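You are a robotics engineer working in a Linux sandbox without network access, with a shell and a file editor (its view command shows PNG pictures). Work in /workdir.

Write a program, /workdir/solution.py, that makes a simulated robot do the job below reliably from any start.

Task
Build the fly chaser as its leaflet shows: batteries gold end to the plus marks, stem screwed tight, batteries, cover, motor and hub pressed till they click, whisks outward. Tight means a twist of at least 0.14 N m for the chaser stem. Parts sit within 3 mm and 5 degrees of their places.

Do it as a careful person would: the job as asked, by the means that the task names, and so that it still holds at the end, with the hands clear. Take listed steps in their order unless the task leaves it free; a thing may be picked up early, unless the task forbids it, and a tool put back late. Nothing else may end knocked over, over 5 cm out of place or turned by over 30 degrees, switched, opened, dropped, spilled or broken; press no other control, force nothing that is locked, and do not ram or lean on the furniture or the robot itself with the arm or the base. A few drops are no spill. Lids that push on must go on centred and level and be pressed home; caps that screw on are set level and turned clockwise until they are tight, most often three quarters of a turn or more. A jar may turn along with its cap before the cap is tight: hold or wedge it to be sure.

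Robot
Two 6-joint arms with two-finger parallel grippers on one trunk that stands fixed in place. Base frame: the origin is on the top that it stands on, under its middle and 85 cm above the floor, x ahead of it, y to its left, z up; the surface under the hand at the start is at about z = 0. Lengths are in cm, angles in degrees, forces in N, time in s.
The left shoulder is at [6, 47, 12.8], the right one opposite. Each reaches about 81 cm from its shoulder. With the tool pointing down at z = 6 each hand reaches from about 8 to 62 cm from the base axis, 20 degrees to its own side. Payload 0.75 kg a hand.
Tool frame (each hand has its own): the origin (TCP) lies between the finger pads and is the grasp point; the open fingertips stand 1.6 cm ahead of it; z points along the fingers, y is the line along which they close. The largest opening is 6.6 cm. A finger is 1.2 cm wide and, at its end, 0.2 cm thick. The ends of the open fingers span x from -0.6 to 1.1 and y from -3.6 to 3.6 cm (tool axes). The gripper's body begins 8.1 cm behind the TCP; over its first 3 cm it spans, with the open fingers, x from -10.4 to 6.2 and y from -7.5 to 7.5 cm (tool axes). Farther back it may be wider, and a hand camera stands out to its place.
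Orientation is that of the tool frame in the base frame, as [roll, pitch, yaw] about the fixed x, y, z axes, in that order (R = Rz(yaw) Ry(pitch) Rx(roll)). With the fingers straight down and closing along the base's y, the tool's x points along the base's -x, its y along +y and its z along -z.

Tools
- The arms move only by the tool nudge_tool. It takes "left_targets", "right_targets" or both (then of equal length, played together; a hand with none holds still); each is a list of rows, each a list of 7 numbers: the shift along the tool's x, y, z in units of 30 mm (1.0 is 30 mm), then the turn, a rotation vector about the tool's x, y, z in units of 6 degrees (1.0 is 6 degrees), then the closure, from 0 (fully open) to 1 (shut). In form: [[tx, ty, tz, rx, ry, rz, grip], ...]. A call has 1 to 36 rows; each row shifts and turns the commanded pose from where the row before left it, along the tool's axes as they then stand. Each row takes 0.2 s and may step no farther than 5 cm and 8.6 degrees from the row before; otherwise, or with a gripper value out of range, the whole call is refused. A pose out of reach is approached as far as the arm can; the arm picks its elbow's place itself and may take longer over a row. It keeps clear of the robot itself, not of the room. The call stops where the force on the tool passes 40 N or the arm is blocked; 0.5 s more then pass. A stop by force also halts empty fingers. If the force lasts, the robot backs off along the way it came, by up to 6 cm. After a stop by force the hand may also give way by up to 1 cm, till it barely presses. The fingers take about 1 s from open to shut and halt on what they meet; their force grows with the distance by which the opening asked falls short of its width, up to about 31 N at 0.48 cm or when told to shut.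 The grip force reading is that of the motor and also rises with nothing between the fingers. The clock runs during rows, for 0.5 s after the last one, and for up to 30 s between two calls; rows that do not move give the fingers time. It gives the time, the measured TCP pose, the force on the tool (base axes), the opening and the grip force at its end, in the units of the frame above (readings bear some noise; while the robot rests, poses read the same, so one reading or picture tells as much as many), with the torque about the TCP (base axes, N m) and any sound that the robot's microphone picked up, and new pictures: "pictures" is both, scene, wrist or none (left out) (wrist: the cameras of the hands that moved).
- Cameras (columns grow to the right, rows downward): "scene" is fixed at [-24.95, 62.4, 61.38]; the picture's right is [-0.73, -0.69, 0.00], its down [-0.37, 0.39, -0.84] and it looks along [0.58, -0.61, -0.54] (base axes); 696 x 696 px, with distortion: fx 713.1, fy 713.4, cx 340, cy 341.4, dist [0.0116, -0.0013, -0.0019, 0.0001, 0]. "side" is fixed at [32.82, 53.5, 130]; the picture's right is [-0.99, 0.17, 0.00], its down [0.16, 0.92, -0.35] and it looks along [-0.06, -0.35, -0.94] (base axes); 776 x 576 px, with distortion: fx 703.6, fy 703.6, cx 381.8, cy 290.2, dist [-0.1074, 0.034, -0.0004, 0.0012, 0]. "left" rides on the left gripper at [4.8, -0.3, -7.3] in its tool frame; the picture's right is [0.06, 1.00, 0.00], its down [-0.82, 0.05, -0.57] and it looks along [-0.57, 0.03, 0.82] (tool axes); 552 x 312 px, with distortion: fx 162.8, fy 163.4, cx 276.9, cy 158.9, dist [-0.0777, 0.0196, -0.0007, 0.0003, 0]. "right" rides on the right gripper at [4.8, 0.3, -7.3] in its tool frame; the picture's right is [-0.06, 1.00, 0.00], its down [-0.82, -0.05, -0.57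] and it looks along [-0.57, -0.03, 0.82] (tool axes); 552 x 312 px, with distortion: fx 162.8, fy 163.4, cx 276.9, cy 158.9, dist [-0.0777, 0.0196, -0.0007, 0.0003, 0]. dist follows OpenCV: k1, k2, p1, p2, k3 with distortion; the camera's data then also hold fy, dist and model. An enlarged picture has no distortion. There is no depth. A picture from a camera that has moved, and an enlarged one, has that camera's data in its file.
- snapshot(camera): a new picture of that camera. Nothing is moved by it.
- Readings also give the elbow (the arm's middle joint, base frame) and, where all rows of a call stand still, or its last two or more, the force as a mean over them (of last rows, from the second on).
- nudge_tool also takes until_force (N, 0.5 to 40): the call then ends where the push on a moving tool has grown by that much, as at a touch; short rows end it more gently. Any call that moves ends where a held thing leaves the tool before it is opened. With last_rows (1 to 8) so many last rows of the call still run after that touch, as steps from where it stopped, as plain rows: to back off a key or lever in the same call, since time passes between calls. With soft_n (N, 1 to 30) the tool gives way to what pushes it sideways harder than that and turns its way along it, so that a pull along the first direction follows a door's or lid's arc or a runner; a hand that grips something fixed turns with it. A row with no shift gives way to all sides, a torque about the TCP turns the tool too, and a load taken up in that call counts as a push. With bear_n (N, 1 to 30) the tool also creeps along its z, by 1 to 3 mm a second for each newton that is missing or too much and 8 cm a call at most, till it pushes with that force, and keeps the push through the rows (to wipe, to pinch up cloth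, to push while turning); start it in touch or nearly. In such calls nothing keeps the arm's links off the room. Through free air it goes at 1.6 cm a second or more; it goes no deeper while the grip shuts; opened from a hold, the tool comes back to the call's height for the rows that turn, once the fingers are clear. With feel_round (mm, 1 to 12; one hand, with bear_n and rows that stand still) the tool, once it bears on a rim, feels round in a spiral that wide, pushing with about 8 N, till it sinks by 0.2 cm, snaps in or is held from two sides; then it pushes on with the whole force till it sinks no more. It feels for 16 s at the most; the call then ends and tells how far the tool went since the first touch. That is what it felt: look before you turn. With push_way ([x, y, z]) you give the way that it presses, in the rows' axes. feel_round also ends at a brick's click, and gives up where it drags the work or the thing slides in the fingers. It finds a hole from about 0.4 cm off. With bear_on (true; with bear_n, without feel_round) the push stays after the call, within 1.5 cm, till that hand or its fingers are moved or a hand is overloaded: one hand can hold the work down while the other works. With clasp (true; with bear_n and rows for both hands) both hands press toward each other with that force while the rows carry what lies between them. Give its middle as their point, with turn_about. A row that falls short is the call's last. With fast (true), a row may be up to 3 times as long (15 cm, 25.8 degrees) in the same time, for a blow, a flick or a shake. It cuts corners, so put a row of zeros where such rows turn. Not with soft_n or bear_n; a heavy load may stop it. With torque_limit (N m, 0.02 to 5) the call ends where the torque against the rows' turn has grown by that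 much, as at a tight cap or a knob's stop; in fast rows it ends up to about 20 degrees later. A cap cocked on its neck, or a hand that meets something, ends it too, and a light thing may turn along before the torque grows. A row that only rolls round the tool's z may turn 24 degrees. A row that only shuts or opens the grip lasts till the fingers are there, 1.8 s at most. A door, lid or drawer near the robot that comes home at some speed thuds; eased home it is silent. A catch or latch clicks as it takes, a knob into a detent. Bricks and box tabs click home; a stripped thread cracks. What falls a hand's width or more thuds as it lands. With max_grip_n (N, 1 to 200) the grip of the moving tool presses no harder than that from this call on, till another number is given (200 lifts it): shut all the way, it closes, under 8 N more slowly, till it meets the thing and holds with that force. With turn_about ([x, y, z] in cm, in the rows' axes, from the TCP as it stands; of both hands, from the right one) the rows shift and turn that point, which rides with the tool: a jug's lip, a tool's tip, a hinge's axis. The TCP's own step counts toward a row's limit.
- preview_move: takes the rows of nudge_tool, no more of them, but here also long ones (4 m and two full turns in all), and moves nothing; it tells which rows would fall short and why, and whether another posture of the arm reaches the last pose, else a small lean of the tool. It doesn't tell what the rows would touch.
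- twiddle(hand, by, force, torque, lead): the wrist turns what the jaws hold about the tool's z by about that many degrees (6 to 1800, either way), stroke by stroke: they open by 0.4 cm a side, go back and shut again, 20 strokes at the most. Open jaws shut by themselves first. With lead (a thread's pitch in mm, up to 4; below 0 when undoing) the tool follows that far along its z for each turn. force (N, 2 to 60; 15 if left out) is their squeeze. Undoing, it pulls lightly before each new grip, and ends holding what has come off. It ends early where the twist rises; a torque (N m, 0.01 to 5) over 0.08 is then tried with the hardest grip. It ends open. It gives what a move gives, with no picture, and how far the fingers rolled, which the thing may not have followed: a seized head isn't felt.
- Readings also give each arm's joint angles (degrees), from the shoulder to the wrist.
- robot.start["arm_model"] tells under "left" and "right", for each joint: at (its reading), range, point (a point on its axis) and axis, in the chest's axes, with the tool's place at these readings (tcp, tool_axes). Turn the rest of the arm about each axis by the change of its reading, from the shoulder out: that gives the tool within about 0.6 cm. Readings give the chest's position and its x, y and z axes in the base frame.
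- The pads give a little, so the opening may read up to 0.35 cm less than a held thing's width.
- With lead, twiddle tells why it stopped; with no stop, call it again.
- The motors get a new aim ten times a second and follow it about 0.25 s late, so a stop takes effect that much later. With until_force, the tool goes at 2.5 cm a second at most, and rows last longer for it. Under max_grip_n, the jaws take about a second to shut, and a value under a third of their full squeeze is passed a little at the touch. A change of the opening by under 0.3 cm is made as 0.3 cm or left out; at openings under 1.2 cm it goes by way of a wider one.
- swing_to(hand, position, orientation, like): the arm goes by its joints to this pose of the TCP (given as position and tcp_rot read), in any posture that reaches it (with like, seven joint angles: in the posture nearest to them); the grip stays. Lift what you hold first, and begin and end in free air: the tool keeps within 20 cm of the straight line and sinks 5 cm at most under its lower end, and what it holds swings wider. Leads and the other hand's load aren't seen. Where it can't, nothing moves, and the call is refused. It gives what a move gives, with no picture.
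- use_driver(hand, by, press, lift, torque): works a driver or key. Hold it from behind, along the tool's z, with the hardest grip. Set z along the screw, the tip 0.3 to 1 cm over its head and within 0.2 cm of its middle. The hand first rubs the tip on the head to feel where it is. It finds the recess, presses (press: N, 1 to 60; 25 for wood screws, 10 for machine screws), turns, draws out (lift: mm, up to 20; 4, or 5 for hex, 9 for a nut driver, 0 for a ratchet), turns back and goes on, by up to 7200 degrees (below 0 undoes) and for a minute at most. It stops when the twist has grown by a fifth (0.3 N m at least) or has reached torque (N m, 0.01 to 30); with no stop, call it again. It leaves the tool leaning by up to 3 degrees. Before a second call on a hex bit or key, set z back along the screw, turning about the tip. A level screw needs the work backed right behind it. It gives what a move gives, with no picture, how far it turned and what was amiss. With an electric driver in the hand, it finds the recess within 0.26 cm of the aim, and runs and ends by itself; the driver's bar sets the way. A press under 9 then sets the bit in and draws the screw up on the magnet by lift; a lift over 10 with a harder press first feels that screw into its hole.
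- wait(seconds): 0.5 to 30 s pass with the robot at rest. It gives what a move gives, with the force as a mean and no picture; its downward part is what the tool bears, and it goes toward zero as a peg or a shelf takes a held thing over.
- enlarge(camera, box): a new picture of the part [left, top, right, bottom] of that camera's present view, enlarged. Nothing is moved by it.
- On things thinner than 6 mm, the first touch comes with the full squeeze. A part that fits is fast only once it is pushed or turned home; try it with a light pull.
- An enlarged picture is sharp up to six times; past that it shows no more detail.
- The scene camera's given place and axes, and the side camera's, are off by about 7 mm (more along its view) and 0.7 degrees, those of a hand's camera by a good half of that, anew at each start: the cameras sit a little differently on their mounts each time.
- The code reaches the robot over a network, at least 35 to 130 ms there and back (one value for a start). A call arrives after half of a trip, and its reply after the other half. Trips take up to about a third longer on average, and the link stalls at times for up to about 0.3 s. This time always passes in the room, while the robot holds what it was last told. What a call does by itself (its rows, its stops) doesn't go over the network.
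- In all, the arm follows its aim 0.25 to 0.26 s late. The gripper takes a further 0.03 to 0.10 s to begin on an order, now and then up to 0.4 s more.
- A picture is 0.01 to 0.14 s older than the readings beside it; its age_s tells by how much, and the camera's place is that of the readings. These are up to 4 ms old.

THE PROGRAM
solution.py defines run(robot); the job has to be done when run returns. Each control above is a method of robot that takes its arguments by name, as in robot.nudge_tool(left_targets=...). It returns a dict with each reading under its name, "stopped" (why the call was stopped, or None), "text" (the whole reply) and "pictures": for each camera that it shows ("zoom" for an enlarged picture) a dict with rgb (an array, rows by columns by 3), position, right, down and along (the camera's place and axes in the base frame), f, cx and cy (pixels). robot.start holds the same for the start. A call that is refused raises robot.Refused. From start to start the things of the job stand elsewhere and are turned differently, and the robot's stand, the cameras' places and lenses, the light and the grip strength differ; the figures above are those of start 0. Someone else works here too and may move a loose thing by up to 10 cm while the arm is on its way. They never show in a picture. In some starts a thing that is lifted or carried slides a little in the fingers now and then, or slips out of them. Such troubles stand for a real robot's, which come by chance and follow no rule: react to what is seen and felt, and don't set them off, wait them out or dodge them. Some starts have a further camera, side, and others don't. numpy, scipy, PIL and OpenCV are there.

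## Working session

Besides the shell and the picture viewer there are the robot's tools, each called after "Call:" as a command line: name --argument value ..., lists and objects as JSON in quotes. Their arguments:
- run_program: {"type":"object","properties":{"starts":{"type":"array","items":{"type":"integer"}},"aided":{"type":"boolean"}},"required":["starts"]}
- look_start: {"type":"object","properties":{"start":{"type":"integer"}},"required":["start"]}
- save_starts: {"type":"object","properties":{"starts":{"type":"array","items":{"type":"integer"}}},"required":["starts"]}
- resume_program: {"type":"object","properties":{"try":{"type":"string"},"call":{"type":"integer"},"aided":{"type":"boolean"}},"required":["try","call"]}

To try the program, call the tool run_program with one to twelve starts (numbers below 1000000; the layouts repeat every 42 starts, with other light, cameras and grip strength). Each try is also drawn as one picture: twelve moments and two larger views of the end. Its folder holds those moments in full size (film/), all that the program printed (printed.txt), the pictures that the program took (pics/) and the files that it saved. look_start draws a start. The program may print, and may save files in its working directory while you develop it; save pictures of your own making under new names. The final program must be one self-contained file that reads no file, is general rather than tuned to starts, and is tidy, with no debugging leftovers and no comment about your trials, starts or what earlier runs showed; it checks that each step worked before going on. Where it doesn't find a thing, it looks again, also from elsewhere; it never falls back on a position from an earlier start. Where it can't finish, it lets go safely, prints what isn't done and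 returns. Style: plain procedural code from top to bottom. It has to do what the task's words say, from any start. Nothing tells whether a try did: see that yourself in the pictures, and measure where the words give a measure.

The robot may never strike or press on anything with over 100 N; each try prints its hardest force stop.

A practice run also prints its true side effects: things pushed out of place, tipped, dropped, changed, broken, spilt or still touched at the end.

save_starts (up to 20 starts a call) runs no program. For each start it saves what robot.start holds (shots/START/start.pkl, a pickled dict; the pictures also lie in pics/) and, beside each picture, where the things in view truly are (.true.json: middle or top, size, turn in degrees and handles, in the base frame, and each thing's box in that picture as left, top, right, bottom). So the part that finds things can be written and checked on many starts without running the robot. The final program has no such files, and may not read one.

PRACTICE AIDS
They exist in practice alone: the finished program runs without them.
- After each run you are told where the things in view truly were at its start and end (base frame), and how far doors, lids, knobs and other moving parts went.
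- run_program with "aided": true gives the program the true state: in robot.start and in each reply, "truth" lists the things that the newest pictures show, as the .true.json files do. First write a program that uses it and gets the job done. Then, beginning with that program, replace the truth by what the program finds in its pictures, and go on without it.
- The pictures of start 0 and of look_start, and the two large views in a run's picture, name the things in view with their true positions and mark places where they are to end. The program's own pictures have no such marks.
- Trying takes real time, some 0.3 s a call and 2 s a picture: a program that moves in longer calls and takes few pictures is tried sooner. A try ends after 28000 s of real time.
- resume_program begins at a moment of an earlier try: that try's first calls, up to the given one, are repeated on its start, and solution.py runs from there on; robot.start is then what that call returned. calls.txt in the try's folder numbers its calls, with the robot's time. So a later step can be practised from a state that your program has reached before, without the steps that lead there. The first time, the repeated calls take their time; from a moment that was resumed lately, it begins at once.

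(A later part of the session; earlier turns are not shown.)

```bash
cd /workdir && tail -90 runs/073_start5859/log.txt | cut -c1-200; cat dev/mv.py; cat dev/lib.py
```

```text
723 cmp 0.87 0.8 held [-0.01 -0.    0.01  0.17 -0.22  0.01] on [ 0.04 -0.01  0.05 -0.23  0.22  0.01]
731 cmp 0.84 0.86 held [ 0.   -0.01 -0.    0.17 -0.04  0.04] on [ 0.   -0.05  0.01  0.06 -0.1  -0.  ]
734 creep 56:2,17/0 44:5,16/2 12:-7,-4/1 [-0.02  0.01  0.1 ]
738 creep 70:-2,2/0 53:-5,4/0 31:-1,1/0 15:-1,3/0 [-0.03  0.04 -0.01]
741 cmp 0.85 0.86 held [ 0.01 -0.   -0.01  0.17  0.13  0.04] on [-0.01 -0.03  0.01 -0.28  0.03  0.  ]
741 misfit [-0.05 -0.01  0.68] 0.79
744 creep 48:-3,4/0 34:-1,6/0 9:-1,5/0 [-0.    0.05  0.07]
756 lying 0.82
756 hub      m0.82 d[ 0.45 -0.08  0.06] yaw 180 tilt 0/0
756   by motor 0.75 [-0.01 -0.02 -0.28 -0.47 -0.12 -0.  ]
756 misfit [-0.04  0.02  0.21] 0.07
756 top left 0.09 2.6 [ 0.03 -0.06 -1.  ]
761 hover 0.89 87 [ 0.01  0.11  0.14 -0.24  0.13  0.07]
772 creep 177:0,7/0 163:1,1/0 152:-4,3/0 124:-1,-3/0 109:1,-8/0 96:-2,0/0 76:0,-10/0 56:-5,-1/0 43:-6,3/0 8:-3,-3/0 [-0.04 -0.01  0.11]
775 creep 40:0,0/0 32:0,-2/3 31:-1,0/4 [ 0.01 -0.   -0.31]
775 push [-0.14 -0.06 -1.31  0.45  0.25 -0.01] [ 3.6 -5.2  6.7]
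776 push [-0.13 -0.07 -1.3   0.52  0.28 -0.01] [ 1.7 -4.7 10.8]
779 push [-0.06 -0.08 -1.29  0.65  0.22  0.02] [ 0.6 -0.3 12.6]
780 push [-0.04 -0.06 -1.28  0.69  0.14  0.01] [-3.5  3.3 11.2]
781 push [-0.07 -0.06 -1.25  0.57  0.1  -0.03] [-1.3  0.9 15.5]
782 nudge_tool {'heard': 'snap'}
791 lying 0.79
791 hub      m0.79 d[ 0.47 -0.1   0.07] yaw 180 tilt 0/0
791   by motor 0.75 [ 0.01  0.02  0.07 -0.07  0.14  0.  ]
791 misfit [ 0.   -0.01  0.05] 0.41
791 HOME hub [([19.7, 20.8, 20.7], 18.0, 0)]
799 lying 0.9
799 whisk    m0.90 d[ 0.49 -0.11  0.  ] yaw 0 tilt 2/2
799 misfit [-20.46 -14.83 -19.58] 60.62
799 plan left direct 3.93 [-0.2   0.    1.78] [ 0.01 -0.04 -1.  ] 1.4 1.8 
804 hover 0.88 89 [ 0.04 -0.05  0.13  0.23  0.52 -0.12]
814 creep 185:-7,-2/0 163:-3,-2/0 145:1,-2/0 123:-6,-1/0 99:-2,0/-1 87:0,-2/-1 57:0,-4/0 46:5,-6/0 23:0,4/-1 [0.03 0.01 0.  ]
815 shut 1.28 33.0
819 held 0.92 [-0.08  0.01 -0.01 -0.24 -0.44 -0.64]
819 carry left direct 0.74
824 held 0.93 [ 0.02  0.    0.   -0.1   0.56 -0.02]
827 cmp 0.92 0.0 held [-0.04 -0.    0.04 -0.03  0.22  0.11] on [ 0.  0.  0.  0. -0. -0.]
833 cmp 0.78 0.92 held [-0.01 -0.   -0.01  0.11 -0.43  0.07] on [ 0.03 -0.28  0.08 -0.2  -0.17  0.15]
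844 cmp 0.81 0.89 held [ 0.01 -0.01 -0.03  0.17 -0.51  0.11] on [-0.03  0.25 -0.05  0.31 -0.6  -0.1 ]
850 creep 96:-1,17/0 83:-3,19/1 57:9,5/2 44:6,10/2 32:1,5/2 10:1,3/1 [-0.01 -0.    0.07]
853 creep 73:0,0/0 51:2,-1/0 28:4,3/0 [ 0.02  0.01 -0.07]
856 cmp 0.89 0.89 held [ 0.01 -0.01  0.02  0.42  0.4  -0.02] on [ 0.    0.01 -0.02 -0.12  0.17 -0.09]
856 misfit [0.05 0.02 0.76] 0.16
860 creep 76:5,4/0 62:7,1/0 49:5,6/0 19:6,2/0 [ 0.03  0.06 -0.02]
873 lying 0.83
873 whisk    m0.83 d[ 0.42 -0.07 -0.1 ] yaw -0 tilt 3/3
873   by hub 0.8 [ 0.11  0.04 -0.2  -0.27 -0.09  0.63]
873 misfit [ 0.14 -0.    0.09] 2.58
873 HOME whisk [([11.5, 18.1, 21.4], -162.0, 3), ([45.9, 40.4, 1.2], -95.0, 90)]
881 lying 0.67
881 whisk    m0.67 d[0.36 0.02 0.1 ] yaw -0 tilt 90/90
881 misfit [-32.58 -16.12 -19.56] 113.33
881 plan left two handovers 58.97 [13.74  0.75  1.  ] [ 0.07  0.69 -0.72] 0.18 1.8 
887 hover 0.71 90 [ 0.    0.02  0.52 -4.74  0.15  0.28]
903 creep 172:9,7/0 161:10,5/0 156:11,7/1 150:8,8/1 147:5,6/2 135:3,6/2 130:0,7/3 118:2,10/2 103:4,3/4 84:4,0/3 83:2,2/4 65:2,2/4 40:2,1/4 37:-1,2/4 16:-2,-1/3 [-0.05 -0.04 -0.02]
904 shut 0.08 33.0
904 tight [0.2  0.19 0.68 1.32 1.54]
908 held 0.76 [ -2.42  -0.2    2.69  -0.06 -24.5   -1.32]
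908 carry left two handovers 40.07
908 meet 40.07 [ 0.2   0.   -1.96] [0. 0. 1.]
914 held 0.95 [-0.1   0.09 -2.28 -0.37 10.09 -1.08]
921 held 0.83 [-0.1   0.33  0.04  1.63  6.73  2.95]
926 hover 0.87 78 [-0.04  0.01 -0.19  1.17  1.99  0.91]
937 creep 175:-5,-4/0 155:-3,0/0 128:-1,10/1 112:-2,2/1 100:-4,-3/0 80:-2,1/0 60:-2,-8/1 41:-7,0/0 2:-2,13/0 1:-2,13/0 [-0.02  0.    0.04]
938 shut 0.68 32.8
945 held 0.91 [ 0.02  0.01  0.37 -0.95  2.26  0.07]
945 carry right handover 16.87
945 meet 16.87 [0.2  0.   1.78] [ 0.  0. -1.]
951 held 0.75 [ 0.71  0.04 -1.05 -3.56  2.58  0.55]
959 held 0.83 [-0.58 -0.02  0.98  2.68 -1.21 -0.33]
967 hover 0.89 79 [ 0.15  0.11 -0.24 -0.04 -0.49 -3.21]
978 creep 188:2,0/0 174:18,-2/0 146:2,-1/-1 134:6,0/0 113:4,-1/0 90:16,-2/0 64:2,-1/1 55:-10,1/0 30:4,-1/1 16:-3,1/1 [ 0.02  0.11 -0.04]
979 shut 1.29 33.0
987 held 0.93 [-0.17 -0.02  0.09 -0.33 -0.09 -0.68]
987 carry left direct 0.88
992 held 0.91 [-0.02  0.03 -0.03 -0.48  0.26  0.37]
995 cmp 0.89 0.87 held [-0.03  0.01  0.09  0.09  2.93  0.13] on [-0.16 -0.04  0.27  0.32  0.42 -0.6 ]
1001 cmp 0.85 0.85 held [ 0.08 -0.01 -0.13 -0.05 -2.25 -0.19] on [ 0.02  0.   -0.03 -0.33  0.59 -0.02]
1005 cmp 0.84 0.86 held [ 0.    0.   -0.01 -0.03 -0.01  0.07] on [ 0.01  0.01  0.02  0.09 -0.11 -0.05]
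1007 creep 57:-15,7/0 40:-14,6/0 [-0.06 -0.03 -0.06]
1011 creep 86:-7,-3/0 72:0,7/0 49:-2,7/0 26:1,-1/1 [ 0.03 -0.03  0.03]
1014 cmp 0.85 0.83 held [ 0.01  0.   -0.03 -0.04 -0.48  0.07] on [-0.05 -0.01  0.   -0.06 -0.45  0.19]
1014 misfit [-0.04 -0.04  0.68] 1.21
1018 creep 68:-3,-5/0 56:-5,-4/0 37:-5,0/0 21:1,0/0 [-0.01  0.01 -0.01]
1030 lying 0.78
1030 whisk    m0.78 d[0.44 0.01 0.05] yaw -0 tilt 2/3
1030   by hub 0.67 [ 0.02  0.06 -0.13  0.5  -0.52  0.12]
1030 misfit [-0.14  0.01 -0.  ] 3.21
1030 HOME whisk [([11.5, 18.1, 21.4], -162.0, 3), ([28.0, 23.4, 21.4], 18.0, 3)]
1034 END base[22.2, 16.9, 2.9]/122/0 cover[23.8, 14.4, 5.0]/-58/0 stem[19.7, 20.8, 10.1]/-62/0 motor[19.7, 20.8, 18.3]/-109/0 hub[19.7, 20.8, 20.7]/18/0 whisk[11.5, 18.1, 21.4]/-162/3 whisk[28.0, 23.4
exec(open('/workdir/dev/lib.py').read())
d='/workdir/runs/'+sys.argv[1];names=sys.argv[2:];last={}
L=good(d)
for k,(n,kw,r) in enumerate(L):
    for t in r.get('truth',[]) if r['pictures'] else []:
        key=[a for a,b in TN.items() if b==t['name']]
        if key and key[0] in names:
            c=np.array([*t['centre'],t.get('yaw',0)/8,t.get('tilt',0)/4]);old=last.setdefault(key[0],[])
            if not old or min(norm(c-o) for o in old[-(2 if key[0] in('battery','whisk') else 1):])>0.5:
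                print(k,round(L[k][2].get('t',0)),key[0],t['centre'],t.get('yaw'),t.get('tilt'));old.append(c)
"""dev helpers: loads the src modules"""
import glob,pickle,json,time,sys,os
for _f in sorted(glob.glob('/workdir/src/*.py')): exec(compile(open(_f).read(),_f,'exec'))
np.set_printoptions(precision=2,suppress=True,linewidth=200)
def heading(v): return np.degrees(np.arctan2(v[1], v[0]))
_s=open('/workdir/dev/shapes_p.py').read()
exec(_s[_s.index('def mkview'):])
ALL=pickle.load(open('/workdir/dev/truth.pkl','rb'))
def undist(p):
    K=np.array([[p['f'],0,p['cx']],[0,p['fy'],p['cy']],[0,0,1]]);K2=K.copy();K2[1,1]=p['f']
    return {**p,'rgb':cv2.undistort(p['rgb'],K,np.array(p['dist']),None,K2)}
def start(s): return pickle.load(open(f'/workdir/shots/{s}/start.pkl','rb'))
def crop(v,P,r,n=480):
    px,d=project(v,P);k=n/2/(r*v['f']/d)
    M=np.array([[k,0,n/2-k*px[0]],[0,k,n/2-k*px[1]]])
    return dict(v,rgb=cv2.warpAffine(v['rgb'],M,(n,n),flags=cv2.INTER_CUBIC),f=v['f']*k,c=v['c']*k+M[:,2])
def rd_tool(h,r): return pose(Rotation.from_euler('xyz',r[h+'_tcp_rot'],degrees=True).as_matrix(),r[h+'_position'])
def rd_q(h,r): return np.delete(r[h+'_joint angles'],2)
def tr(things,name): return [t for t in things if t['name']==name]
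def room_from_truth(th):
    B=[make_body('table',np.eye(4)),make_body('trunk',np.eye(4))]
    for n,k in(('board','small parts board'),('leaflet','fly chaser leaflet'),('scale','market dial scale')):
        for t in tr(th,k):B.append(make_body(n,pose(rot((t['yaw']+90)*Z),[*t['centre'][:2],0])))
    B.append(make_body('printer',B[2]['T']@shift(26.1,41,0)))
    for t in tr(th,'chaser stem'):B.append(make_body('stem',shift(*t['centre'][:2],.8)))
    for t in tr(th,'fly chaser base'):B.append(make_body('base',pose(rot(t['yaw']*Z),[*t['centre'][:2],.8])))
    for t in tr(th,'battery cover'):B.append(make_body('cover',pose(rot(t['yaw']*Z),[*t['centre'][:2],.8])))
    return B
def plot(series,xl,yl,w=300,h=220,grid=(1,.5),line=False):
    im=np.full((h,w,3),255,np.uint8);f=lambda x,y:(int((x-xl[0])/(xl[1]-xl[0])*w),int(h-(y-yl[0])/(yl[1]-yl[0])*h))
    for x in np.arange(np.ceil(xl[0]/grid[0]),xl[1]/grid[0])*grid[0]:cv2.line(im,f(x,yl[0]),f(x,yl[1]),(120,)*3 if x==0 else(220,)*3)
    for y in np.arange(np.ceil(yl[0]/grid[1]),yl[1]/grid[1])*grid[1]:cv2.line(im,f(xl[0],y),f(xl[1],y),(120,)*3 if y==0 else(220,)*3)
    for (xs,ys),c in zip(series,[(255,0,0),(0,0,255),(0,160,0),(0,160,200),(200,0,200),(0,0,0)]*9):
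        P=[f(x,y) for x,y in zip(xs,ys) if np.isfinite(x+y)]
        for p in P:cv2.circle(im,p,2,c,-1)
        if line and P:cv2.polylines(im,[np.array(P)],False,c)
    return cv2.rectangle(im,(0,0),(w-1,h-1),(0,0,0))
def pack(v): return {**{k:v[k] for k in('hand','joints','f','c','T')},'rgb':v['rgb'].round().clip(0,255).astype(np.uint8),'opening':float(2*v['hiders'][0]['shape']['points'][:,1][v['hiders'][0]['shape']['points'][:,1]>=0].min())}
def unpack(v):
    v=dict(v,rgb=v['rgb'].astype(np.float32));v['hiders']=[dict(shape=make_shape(finger_solids(v['opening'],HIDDEN)),T=v['T']@inv(state[v['hand']]['mount']))];v['maps']={};v['open']=sight_map(v,[]);return v
def bgr(v): return v['rgb'][...,::-1].clip(0,255).astype(np.uint8)
def truth_of(s):
    A=ALL[s%42];return A
def offline(D):
    class R: pass
    r=R();r.start=dict(pictures=D['start']);begin(r)
    for h in HANDS: state[h]['mount']=state[h]['seat']=D['seat'][h]
TN=dict(base='fly chaser base',battery='chaser battery',cover='battery cover',stem='chaser stem',motor='motor head',hub='red rotor hub',whisk='pink fly whisk',board='small parts board',leaflet='fly chaser leaflet',scale='market dial scale')
def versus(b,th,off=(0,0,0)):
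    c=middle_of(b)-off;t=min(tr(th,TN[b['name']]),key=lambda t:norm(c-t['centre']));R=b['T'][:3,:3]
    yaw=heading(R[:,2] if b['name']=='motor' else R[:,0])
    return f"{b['name']:8s} m{b['match']:.2f} d{c-t['centre']} yaw {(yaw-t['yaw']+180)%360-180:.0f} tilt {angle(R[:,2],Z):.0f}/{t['tilt']}"
class Rec:
    """records the replies"""
    def __init__(s,robot,n0=0):
        s.r=robot;s.start=robot.start;s.Refused=robot.Refused;s.n=n0;s.k=0;s.f=None;s.known=robot.start.get('truth',[]);s.put(('start',{},robot.start))
    def put(s,e):
        if s.f is None or s.f.tell()>30e6:s.f=open(f'rec{s.k or ""}.pkl','wb');s.k+=1
        pickle.dump(e,s.f);s.f.flush()
    def __getattr__(s,name):
        if name[0]=='_':raise AttributeError(name)
        def c(**k):
            s.n+=1
            try:r=getattr(s.r,name)(**k)
            except s.Refused as e:
                s.n-=1;s.put((name,k,str(e)));raise
            if r['pictures']:s.known=r.get('truth',[])
            s.put((name,k,{**r,'pictures':{a:{**b,'rgb':cv2.imencode('.png',b['rgb'],[cv2.IMWRITE_PNG_COMPRESSION,1])[1]} for a,b in r['pictures'].items()}}));return r
        return c
def records(d):
    L=[]
    for p in sorted(glob.glob(d+'/rec*.pkl')):
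        f=open(p,'rb')
        while True:
            try:L.append(pickle.load(f))
            except EOFError:break
    return L
def vs(b):
    th=[t for t in getattr(state['robot'],'known',[]) if t['name']==TN[b['name']]]
    return versus(dict(b,shape=SHAPES[b['name']],match=b.get('match',0)),th) if th else f"{b['name']} m{b.get('match',0):.2f}"
class Diverged(BaseException):pass
class Replay:
    class Refused(Exception):pass
    def __init__(s,d,n=0):
        s.L=records(d);s.start=s.L[0][2];s.n=n
    def __getattr__(s,name):
        if name[0]=='_':raise AttributeError(name)
        def c(**k):
            s.n+=1
            if s.n>=len(s.L) or s.L[s.n][0]!=name:raise Diverged(f'call {s.n}: {name} vs {s.L[s.n][0] if s.n<len(s.L) else None}')
            r=s.L[s.n][2]
            if isinstance(r,str):raise s.Refused(r)
            return {**r,'pictures':{a:{**b,'rgb':cv2.imdecode(b['rgb'],-1)} for a,b in r['pictures'].items()}}
        return c
def layout(d=None): return ALL[int((d or os.getcwd()).split('start')[-1])%42]
def save_state(label):
    n=state['robot'].n
    pickle.dump(dict({k:v for k,v in state.items() if k!='robot'},start=state['robot'].start),open(f'ck_{n:04d}_{label}.pkl','wb'))
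def load_state(robot,path):
    S=pickle.load(open(path,'rb'));start=S.pop('start');state.clear();state.update(dict(clicks=0,tried=[],latched=S.get('clicks',0)*(not path.endswith('home.pkl'))+sum(b['name'] in PRESSES for b in S['things'] if b.get('fixed'))),**S,robot=robot)
    for h in HANDS:state[h].setdefault('came_from',None)
    for b in state['things']:
        if b.get('fixed') or b.pop('entered',0):b['trust']=2
        if 'T' in b:b['T']=pose(Rotation.from_matrix(b['T'][:3,:3]).as_matrix(),b['T'][:3,3])
    robot.start=start
    for b in state['things']:
        if b['name'] in SHAPES:b['shape']=SHAPES[b['name']]
def resume(robot,path):
    n=int(os.path.basename(path).split('_')[1]);r=Rec(robot,n);now=robot.start;load_state(r,path if path[0]=='/' else '/workdir/runs/'+path)
    state['reading']=now if 'left_position' in now else state['reading']
def F(h): return state['reading'][h+'_force']
def sound(r):
    return [l for l in r['text'].split('\n') if any(w in l.lower() for w in('sound','heard','click','thud','crack'))]
def strain(h):
    q=read_joints(h);c=state[h]['command'];r=state['reading']
    W=np.r_[np.array(r.get(h+'_mean force',r[h+'_force']))/100,np.radians(r[h+'_ft_torque'])]
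    return f"F{np.round(W[:3]*100)} defl{None if c is None else q-c+sag(h,q)} tau{np.degrees(jacobian(h,q).T@W)}"
_nd=[0]
def dump(views,lines):
    ims=[]
    for v in views:
        im=bgr(v).copy()
        for vv,b,l in lines:
            if vv is v:
                w=pull(v,b,l,1.2)[1];px=project(v,apply(b['T'],l['local']))[0]
                for p,ww in zip(px,w):cv2.circle(im,tuple(np.rint(p*16).astype(int)),18,(0,255,0) if ww>.4 else (255,0,255),-1,cv2.LINE_AA,4)
        ims.append(im)
    _nd[0]+=1;mont(ims,len(ims),f"fit{getattr(state['robot'],'n',0):04d}_{_nd[0]:03d}.jpg",640)
def extra(r): return {k:v for k,v in r.items() if not k.startswith(('left','right','chest')) and k not in('text','t','truth','pictures','stops so far') and v}
def truth(name): return [(t['centre'],t['yaw'],t['tilt']) for t in getattr(state['robot'],'known',[]) if t['name']==TN[name]]
def verdict():
    with suppress(Exception):
        th=state['robot'].snapshot(camera='scene').get('truth',[])
        note('END',*[f"{n}{t['centre']}/{t['yaw']:.0f}/{t['tilt']}" for n in('base','cover','stem','motor','hub','whisk') for t in tr(th,TN[n])])
def offline_state(path):
    class R: Refused=KeyError;n=0
    load_state(R(),glob.glob('/workdir/runs/'+path)[0])
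trace=[]
_log=[None]
def note(*a):
    if _log[0] is None:_log[0]=open('log.txt','w') if '/runs/' in os.getcwd() else sys.stdout
    print(getattr(state.get('robot'),'n',''),*[round(float(x),2) if isinstance(x,(float,np.floating)) else x for x in a],file=_log[0],flush=True)
def extra(r): return {k:(v[:90] if isinstance(v,str) else v) for k,v in r.items() if not k.startswith(('left','right','chest','stopped ')) and k not in('text','t','truth','pictures','stops so far') and v}
DRAW=[False]

run_job=run
def go_on(robot,pat):
    """continues the job from a checkpoint"""
    resume(robot,glob.glob('/workdir/runs/'+pat)[0])
    done=[b['name'] for b in state['things'] if b.get('fixed')]
    try:
        for name,seat in STEPS:
            if name in done:done.remove(name)
            else:mount(name,seat);press_popped()
    except Trouble as e:print('gave up',e)
    back_out()
    for h in HANDS:park(h)
    verdict()
def view_at(L,n):
    """the view of recorded call n (L without refusals), by the present calibration"""
    k=n
    while 'left_position' not in L[k][2]:k-=1
    state['reading']=L[k][2];hand=L[n][1]['camera'];shot=L[n][2]['pictures']['zoom']
    view = dict(hand=hand, joints=read_joints(hand), f=shot['f'], c=np.array([shot['cx'], shot['cy']]),
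                rgb=cv2.GaussianBlur(cv2.imdecode(shot['rgb'],-1).astype(np.float32), (0, 0), 0.7), maps={},
                hiders=[dict(shape=make_shape(finger_solids(opening(hand), HIDDEN))), hand_shape(OTHER[hand])])
    return dict(place_view(view), open=sight_map(view, []))
def good(d): return [e for e in records(d) if not isinstance(e[2],str)]
def stock_views(d):
    """the views that take_stock found the parts in; the state is that at the end of it, without the parts"""
    offline_state(d+'/ck_*_stock.pkl');n=int(glob.glob('/workdir/runs/'+d+'/ck_*_stock.pkl')[0].split('ck_')[1][:4])
    L=good('/workdir/runs/'+d);V=[]
    for k in range(1,n+1):
        if L[k][0]=='enlarge':
            b=L[k][1]['box']
            if b[2]-b[0] in(300,552) and b[1]==0:V.append(view_at(L,k))
    state['things']=[b for b in state['things'] if b['name'] not in JOINTS]
    return V,L
```

```bash
cd /workdir && sed -n 960,1330p dev/built.py
```

```text
    """An enlarged picture about a pixel of the hand's camera, or its whole view."""
    if state['stirred']:
        call('wait', seconds=0.5)
    size = np.array(state['robot'].start['pictures'][hand]['rgb'].shape[1::-1])
    half = size / 2 if half_width is None else np.clip(half_width, size[0] / 12, size[0] / 2) * size / size[0]
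    middle = np.clip(size / 2 if middle is None else middle, half, size - half)
    frame = np.r_[middle - half, middle + half].round().astype(int).tolist()
    shot = listen(state['robot'].enlarge(camera=hand, box=frame))['pictures']['zoom']
    view = dict(hand=hand, joints=read_joints(hand), f=shot['f'], c=np.array([shot['cx'], shot['cy']]),
                rgb=cv2.GaussianBlur(shot['rgb'].astype(np.float32), (0, 0), 0.7), maps={},
                hiders=[dict(shape=make_shape(finger_solids(opening(hand), HIDDEN))), hand_shape(OTHER[hand])])
    return dict(place_view(view), open=sight_map(view, []))


def place_view(view):
    """Puts a view where the calibration says that it was taken from."""
    arm = state[view['hand']]
    T = tool_at(view['hand'], view['joints'] + arm['offsets'])
    view['T'], view['hiders'][0]['T'] = T @ arm['mount'], T
    return view


def lens(hand, T):
    shot = state['robot'].start['pictures'][hand]
    return dict(T=T @ state[hand]['mount'], f=shot['f'], c=np.array([shot['cx'], shot['cy']]), rgb=shot['rgb'])


def close_up(hand, points, slack):
    """A picture that is filled by these points and some cm about them."""
    camera = lens(hand, tool(hand))
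    px, depth = project(camera, points)
    low, high = px.min(0), px.max(0)
    half = (high - low) / 2 + slack * camera['f'] / max(depth.mean(), 3)
    return picture(hand, (low + high) / 2, max(half[0], half[1] * camera['rgb'].shape[1] / camera['rgb'].shape[0]))


def corners_of(body):
    return apply(body['T'], body['shape']['points'])


def viewpoints(hand, point, distances, steepness, count=900):
    """Postures from which the camera sees a point past the fingers, and the directions that it looks in."""
    random, mount = state['random'], state[hand]['mount']
    dip, bearing = np.radians(random.uniform(*steepness, count)), random.uniform(0, 2 * np.pi, count)
    looks = np.column_stack([np.cos(dip) * np.cos(bearing), np.cos(dip) * np.sin(bearing), -np.sin(dip)])
    ahead = unit(np.column_stack([random.uniform(-0.35, 0.35, count), random.uniform(-0.52, -0.36, count), np.ones(count)]))
    ahead = ahead @ mount[:3, :3].T
    R = frames(random.normal(size=(count, 3)), looks) @ np.swapaxes(frames(X, ahead), 1, 2)
    T = np.zeros((count, 4, 4)) + np.eye(4)
    T[:, :3, :3], T[:, :3, 3] = R, point - random.uniform(*distances, count)[:, None] * looks - R @ mount[:3, 3]
    postures = joints_for(hand, T, posture(hand))
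    keep = np.flatnonzero((joint_room(postures) > 6) & (abs(postures[:, 3]) < 110) & (postures[:, 2] < 140))
    keep = keep[room_at(hand, postures[keep], obstacles(hand)) > 3.2]
    return postures[keep], looks[keep]


def effort(hand, postures):
    return norm((postures - posture(hand)) * [1, 1, 1, 0.6, 0.6, 0.4])


def share_in_sight(hand, joints, points, bodies):
    """The share of the points that the hand's camera would see from a posture."""
    T, other = tool_at(hand, joints), arm_body(OTHER[hand])['balls'][FINGERS + 14:]
    camera = lens(hand, T)
    eye, fingers = camera['T'][:3, 3], dict(shape=make_shape(finger_solids(opening(hand), HIDDEN)), T=T)
    passing = cdist(np.linspace(eye, points.mean(0), 12), other[:, :3]) - other[:, 3]
    clear = (cast_all(bodies + [fingers, hand_shape(OTHER[hand])], eye, points - eye)[0] > 0.97) & in_picture(camera, project(camera, points)[0], 6)
    return clear.mean() * (passing.min() > 0.5)


def look_at(hand, points, bodies, earlier=(), distances=(14, 22), steepness=(45, 85), slack=2.0, across=None, most_hidden=0.35):
    """Takes a close-up of points from where these bodies do not hide them, and from another side than in earlier views."""
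    middle = points.mean(0)
    for farther in (0, 8, 16):
        postures, looks = viewpoints(hand, middle, np.add(distances, farther), steepness)
        cost = effort(hand, postures)
        for view in earlier:
            cost += 6 * np.maximum(45 - angle(looks, middle - view['T'][:3, 3]), 0)
        if across is not None:
            cost += 150 * abs(looks @ across)
        best = np.argsort(cost)[:20]
        hidden = np.array([1 - share_in_sight(hand, joints, points, bodies) for joints in postures[best]])
        if len(best) and hidden.min() < most_hidden:
            travel(hand, postures[best[np.argmin(cost[best] + 400 * hidden)]])
            return close_up(hand, points, slack)
    raise NoWay(f'the {hand} camera finds no free view')


# ---------------------------------------------------------------------------
# Calibration: the cameras' seats from the fingers, the joints' offsets from sightings of things that lie still
# ---------------------------------------------------------------------------

def find_mount(hand):
    """Fits the camera's seat to the open fingers; where they do not stand out, the wrist turns to another background."""
    fingers, best = dict(shape=make_shape(finger_solids(FULL_OPENING, BLACK)), T=np.eye(4), used=True), 0.4
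    for wrist in ((0, 0, 0), (0, -20, 40), (0, -20, -40), (20, -30, 90)):
        with suppress(NoWay):
            travel(hand, HOME[hand] + np.r_[0, 0, 0, wrist])
        shot = picture(hand, (277, 159), 125)
        for guess in sorted(product((0, -0.7, 0.7), repeat=3), key=norm):
            rig = dict(T=shift(guess) @ MOUNTS[hand], info=spread(0.3, 0.4))
            view = dict(shot, rig=rig, T=rig['T'], hiders=[])
            for reach in (30, 16, 8):
                fit([view], [fingers], reach, [rig])
            if fingers['match'] > best:
                best, state[hand]['mount'], state[hand]['seat'] = fingers['match'], rig['T'], rig['T']
            if best > 0.82:
                return


def sighting(view, body, doubt):
    """Where the camera was with respect to a body, if the body shows well within so many cm of its place."""
    shown, view = dict(shape=body['shape'], T=body['T'], used=True), dict(view)
    if doubt > 0.6:
        poses = [moved(body['T'], np.r_[0, 0, 0, 0, 0, k * doubt]) for k in (-1, 0, 1)]
        shown['T'] = max(search([view], body['shape'], poses, disc_of(doubt, 0.3)), key=lambda found: found[0])[1]
    view['rig'] = rig = dict(T=view['T'], info=spread(3, 6))
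    for reach in (16, 7):
        fit([view], [shown], reach, [rig])
    if shown['match'] < 0.42 or shown['seen'] < 60:
        return []
    root = np.linalg.cholesky(inv(rig['cov'] + inv(spread(0.04, 0.08)))).T
    return [dict(hand=view['hand'], joints=view['joints'], body=body, camera=inv(shown['T']) @ view['T'], root=root)]


def lever(arm):
    """Turns a small move of a rigid thing about one point into the same move about a point that lies so far from it."""
    return np.block([[np.eye(3), np.radians(np.cross(np.eye(3), arm).T)], [np.zeros((3, 3)), np.eye(3)]])


def solve_offsets(sightings, marks):
    """Finds the offsets, mounts and poses of the marks that explain the sightings best.  Returns each sighting's misfit."""
    doubts = np.r_[[0.7, 0.5, 0.5, 2.5, 2.5, 2.5, 0.015, 0.015, 0.03, 0.3, 0.3, 0.3] * 2, [6] * 6 * len(marks)]
    for softness in (1000, 100, 30, 10, 5, 4, 4, 4):
        x = np.concatenate([np.r_[state[hand]['offsets'], gap(np.eye(4), state[hand]['mount'] @ inv(state[hand]['seat']))]
                            for hand in HANDS] + [np.zeros(6)] * len(marks))
        rows, errors, misfits = [np.diag(1 / doubts)], [x / doubts], []
        for s in sightings:
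            arm, J = state[s['hand']], np.zeros((6, len(x)))
            T = tool_at(s['hand'], s['joints'] + arm['offsets'])
            camera = T @ arm['mount']
            i, j = 12 * HANDS.index(s['hand']), 24 + 6 * [mark is s['body'] for mark in marks].index(True)
            J[:, i:i + 6] = jacobian(s['hand'], s['joints'] + arm['offsets'], arm['mount'][:3, 3])
            J[:, i + 6:i + 12] = lever((camera - T)[:3, 3]) @ np.kron(np.eye(2), T[:3, :3])
            J[:, j:j + 6] = -lever((camera - s['body']['T'])[:3, 3])
            error = s['root'] @ gap(s['body']['T'] @ s['camera'], camera)
            weight = (1 + (norm(error) / softness) ** 2) ** -0.5
            rows, errors, misfits = rows + [weight * s['root'] @ J], errors + [weight * error], misfits + [norm(error)]
        for k, mark in enumerate(marks):
            if mark['name'] == 'board':
                rows.append(np.eye(len(x))[26 + 6 * k:29 + 6 * k] / 0.05)
                errors.append(np.r_[mark['T'][2, 3], rotvec(mark['T'])[:2]] / 0.05)
        step = -np.linalg.lstsq(np.vstack(rows), np.concatenate(errors), rcond=None)[0]
        for hand, part in zip(HANDS, step[:24].reshape(2, 12)):
            state[hand]['offsets'] = state[hand]['offsets'] + part[:6]
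            state[hand]['mount'] = moved(np.eye(4), part[6:]) @ state[hand]['mount']
        for mark, part in zip(marks, step[24:].reshape(-1, 6)):
            mark['T'] = moved(mark['T'], part)
    return np.array(misfits)


# ---------------------------------------------------------------------------
# Finding things in the pictures
# ---------------------------------------------------------------------------

UPRIGHT, UPSIDE_DOWN, ON_LEFT, ON_RIGHT, ON_END = (0, 0, 0), (180, 0, 0), (90, 0, 0), (-90, 0, 0), (0, -90, 0)
# For each part: the paint to look for and about how many square cm of it show, the step between the yaws that are
# tried, and the ways that it may lie, each with the span of yaws that look different.  The likely ways come first.
PARTS = dict(
    base=dict(paint=TEAL, area=110, step=10, likely=1, rests=[(UPRIGHT, 360)]),
    battery=dict(paint=BLUE, area=7, step=20, likely=1, rests=[(UPRIGHT, 360), (ON_END, 1), ((0, 90, 0), 1)]),
    cover=dict(paint=WHITE, area=50, step=12, likely=1, rests=[(UPRIGHT, 180), (ON_LEFT, 360), (ON_END, 360), (UPSIDE_DOWN, 180)]),
    stem=dict(paint=None, step=7.5, likely=1, rests=[(UPRIGHT, 1), (ON_LEFT, 360)]),
    motor=dict(paint=TEAL, area=18, step=20, likely=1, rests=[(ON_LEFT, 360), (UPRIGHT, 1)]),
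    hub=dict(paint=RED, area=12, step=15, likely=3, rests=[(UPRIGHT, 180), (ON_LEFT, 360), (UPSIDE_DOWN, 180), (ON_END, 360)]),
    whisk=dict(paint=PINK, area=30, step=8, likely=4, rests=[((0, 5, 0), 360), (ON_LEFT, 360), (ON_RIGHT, 360), (UPSIDE_DOWN, 360)]))
CELL = 0.5
GROUND = np.moveaxis(np.mgrid[7:58:CELL, -42:60:CELL, 1.8:2], 0, -1)[:, :, 0]


def named(name):
    return [body for body in state['things'] if body['name'] == name]


def middle_of(body):
    corners = body['shape']['points']
    return apply(body['T'], (corners.min(0) + corners.max(0)) / 2)


def lies_over(name, points, margin=0.0):
    return np.any([(abs(apply(inv(body['T']), points)[..., :2]) < body['shape']['bounds'][0, 1, :2] - margin).all(-1)
                   for body in named(name)], 0)


def resting(name, rest, yaw, point):
    """The pose of a part that lies at a point."""
    body = make_body(name, turn(yaw * Z) @ turn(rest))
    level = BOARD_Z * lies_over('board', point) + DECK_Z * lies_over('base', point, 0.5) * (name != 'base')
    return shift(*(point - middle_of(body))[:2], level - corners_of(body)[:, 2].min()) @ body['T']


def at_pixels(image, view, points):
    """What an image of the view's size holds where these points show, and 0 outside."""
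    px, depth = project(view, points)
    inside = in_picture(view, px) & (depth > 1)
    px = np.where(inside[..., None], px, 0).round().astype(int)
    return image[px[..., 1], px[..., 0]] * inside


def solid_things(*left_out):
    return [body for body in things_but(*left_out) if body['name'] not in ('table', 'board', 'zone', 'unknown')]


def surroundings(*left_out):
    """The shapes and poses of the things that may hide others."""
    return [dict(shape=body['shape'], T=body['T']) for body in things_but(*left_out) if body['name'] not in ('table', 'zone', 'unknown', 'trunk')]


def unexplained(views, *left_out):
    """Copies of views in which the known things are covered up."""
    return [dict(view, open=sight_map(view, solid_things(*left_out))) for view in views]


def paint_map(views, paint):
    """How much of a paint shows at each place of the table."""
    total, weight = np.zeros(GROUND.shape[:2]), np.full(GROUND.shape[:2], 0.05)
    for view in views:
        sight = at_pixels(view['open'], view, GROUND) * unit(view['T'][:3, 3] - GROUND)[..., 2] ** 3
        total += sight * at_pixels(nearness_maps(view, 4)[paint], view, GROUND) / 255
        weight += sight
    return total / weight


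def patches(views, paint, area):
    """The middles of the patches of a paint, first those whose area is nearest to this; white stands out only on the board."""
    amount, cells, middles = paint_map(views, paint) * ((paint != WHITE) | lies_over('board', GROUND, 1.5)), [], []
    for level in (0.35, 0.6, 0.8):
        count, labels = cv2.connectedComponents(cv2.morphologyEx((amount > level).astype(np.uint8), cv2.MORPH_CLOSE, np.ones((3, 3))))
        cells += [GROUND[labels == k] for k in range(1, count)]
    for c in sorted((c for c in cells if len(c) * CELL ** 2 > area / 12), key=lambda c: abs(np.log(len(c) * CELL ** 2 / area))):
        middle = (c.min(0) + c.max(0)) / 2
        middles += [middle] * all(norm(middle - other) > 1.5 for other in middles)
    return middles[:8]


def best_views(views, points, count):
    """The views that show these points best, from different sides."""
    toward = np.array([view['T'][:3, 3] for view in views]) - np.mean(points, 0)
    worth = np.array([at_pixels(view['open'], view, points).mean() ** 2 * min(view['f'] / far, 14)
                      for view, far in zip(views, norm(toward))]) * unit(toward)[:, 2]
    chosen = []
    while len(chosen) < count and worth.max() > 0.2:
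        chosen.append(views[worth.argmax()])
        worth *= (0.3 + 0.7 * ramp(angle(toward, toward[worth.argmax()]), 0, 30)) * (worth < worth.max())
    return chosen


def guesses(views, name, point, radius, rests):
    """The best scores and poses of a part near a point: for each way of lying, two that point differently."""
    part, found = PARTS[name], []
    near = best_views(views, point + disc_of(radius, radius / 2), 2 if part['paint'] in PLAIN else 4)
    for rest, span in rests:
        poses = [resting(name, rest, yaw, point) for yaw in np.arange(0, span, part['step'])]
        tried = sorted(search(near, SHAPES[name], poses, disc_of(radius, 0.45)), key=lambda guess: -guess[0])
        found += tried[:1] + [guess for guess in tried if norm(gap(guess[1], tried[0][1])[3:]) > 70][:1]
    return found


def refine(views, body, reach, doubt=(0.8, 10, np.eye(3)), stands_for=None):
    """Fits a body to views, among the other things; returns how well it matches."""
    trial = dict(shape=body['shape'], T=body['T'], info=spread(*doubt))
    lines = fit(views, [trial] + surroundings(body, stands_for), reach, count=160)
    body.update({key: trial[key] for key in ('T', 'match', 'seen', 'proof', 'cov')})
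    return body['match'] if body['seen'] > 25 else 0.0


def skin_of(body):
    return apply(body['T'], body['shape']['skin'][:, :3])


def sunk(body):
    """How deep a body reaches into the board or the table."""
    corners = corners_of(body)
    return (BOARD_Z * lies_over('board', corners, 0.5) - corners[:, 2]).max()


def merit(body):
    """How much speaks for a fitted pose."""
    return body['proof'] - 0.6 * abs(body['proof']) * ramp(sunk(body), 0.5, 1.2)


def fitted(views, name, found, stands_for=None):
    """The best guesses that match once they are fitted, and lie on the table and not within other things."""
    found = sorted(found, key=lambda guess: -guess[0])[:6]
    bodies = [make_body(name, T) for score, T in found if score > max(0.6 * found[0][0], 0.08)]
    bodies = [body for body in bodies if refine(best_views(views, skin_of(body), 4), body, 10, stands_for=stands_for) > 0.38]
    return [body for body in bodies if corners_of(body)[:, 2].min() < 5.5 and sunk(body) < 1.3
            and clearance(carried(body['T'], body['shape']['skin']), solid_things(stands_for)).min() > -1.2
            and clearance(np.r_[middle_of(body), 0], named('zone')) > 0]


def find_near(views, name, point, radius, rests, stands_for=None):
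    """The pose of a part near a point that most of the views' edges speak for."""
    bodies = fitted(views, name, guesses(views, name, point, radius, rests), stands_for)
    return max(bodies, key=lambda body: merit(body) * (1 + 0.1 * body['T'][2, 2]), default=None)


def candidates(views, name, any_way=False):
    """Yields the places on the table where a part may lie, the likeliest first."""
    part = PARTS[name]
    views = unexplained(views, *(named('base') if part['paint'] != TEAL else []))
    rests, weak = part['rests'][:None if any_way else part['likely']], []
    for point in patches(views, part['paint'], part['area']) if part['paint'] else ():
        body = find_near(views, name, point, 4, rests)
        if body is not None and body['match'] > 0.55:
            yield body
        elif body is not None:
            weak.append(body)
    places = GROUND[8::18, 8::18].reshape(-1, 3)
    if part['paint'] in PLAIN:
        painted = GROUND[paint_map(views, part['paint']) > 0.35]
        places = places[(cdist(places, painted) < 6.4).any(1) & any_way]
    weak += fitted(views, name, [guess for point in places for guess in guesses(views, name, point, 6.4, rests)])
    yield from sorted(weak, key=lambda body: -body['match'])


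# ---------------------------------------------------------------------------
# Getting to know the table: survey, calibration and the things that stand about
# ---------------------------------------------------------------------------

# Places of the tool for the survey: x, y toward the hand's own side, z, and how far it leans forward.
SURVEY = dict(left=[(18, 33, 25, 0), (33, 36, 27, 15), (25, 28, 31, 50), (35, 15, 26, 15), (18, 10, 25, 0)],
              right=[(18, 20, 25, 0), (33, 22, 27, 15), (25, 8, 31, 50), (35, 3, 26, 15), (18, -1, 25, 0)])


def zone(x, y, z, T=np.eye(4), name='zone'):
    """A box that the arms keep out of."""
    return dict(name=name, shape=make_shape([(HIDDEN, box(x, y, z))]), T=T)


def wide_views(hand):
    """Two pictures that cover what the camera sees above the fingers."""
    return [picture(hand, (column, 0), 150) for column in (150, 402)]


def survey():
    """Pictures of the whole table by the empty hands; after trouble they are taken from other places."""
    views = []
    for hand in [hand for hand in HANDS if state[hand]['held'] is None]:
        park(OTHER[hand])
        grip(hand, FULL_OPENING)
        for x, y, z, tilt in SURVEY[hand]:
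            T = pose(rot(-tilt * Y) @ DOWN, (x, y * np.sign(SHOULDER[hand][1]), z))
            T = moved(T, min(state['doubt'], 3) * state['random'].uniform(-1, 1, 6) * [1, 1.5, 0, 2, 2, 10])
            postures = joints_for(hand, np.array([shift(-0.5 * up, 0, up) @ T for up in (0, 4, 8, 12)]))
            postures = postures[joint_room(postures) > 3]
            for joints in postures[room_at(hand, postures, obstacles(hand)) > 3][:1]:
                with suppress(NoWay):
                    travel(hand, joints)
                    views += wide_views(hand)
    if not views:
        raise Trouble('there is no room to look from')
    return views


def circle_base(base):
    """Close-ups of the base from postures that differ as much as they can."""
    views, weights = [], [2, 2, 2, 1, 1, 0.7]
    for hand in HANDS[::-1]:
        park(OTHER[hand])
        used = [posture(hand)]
```

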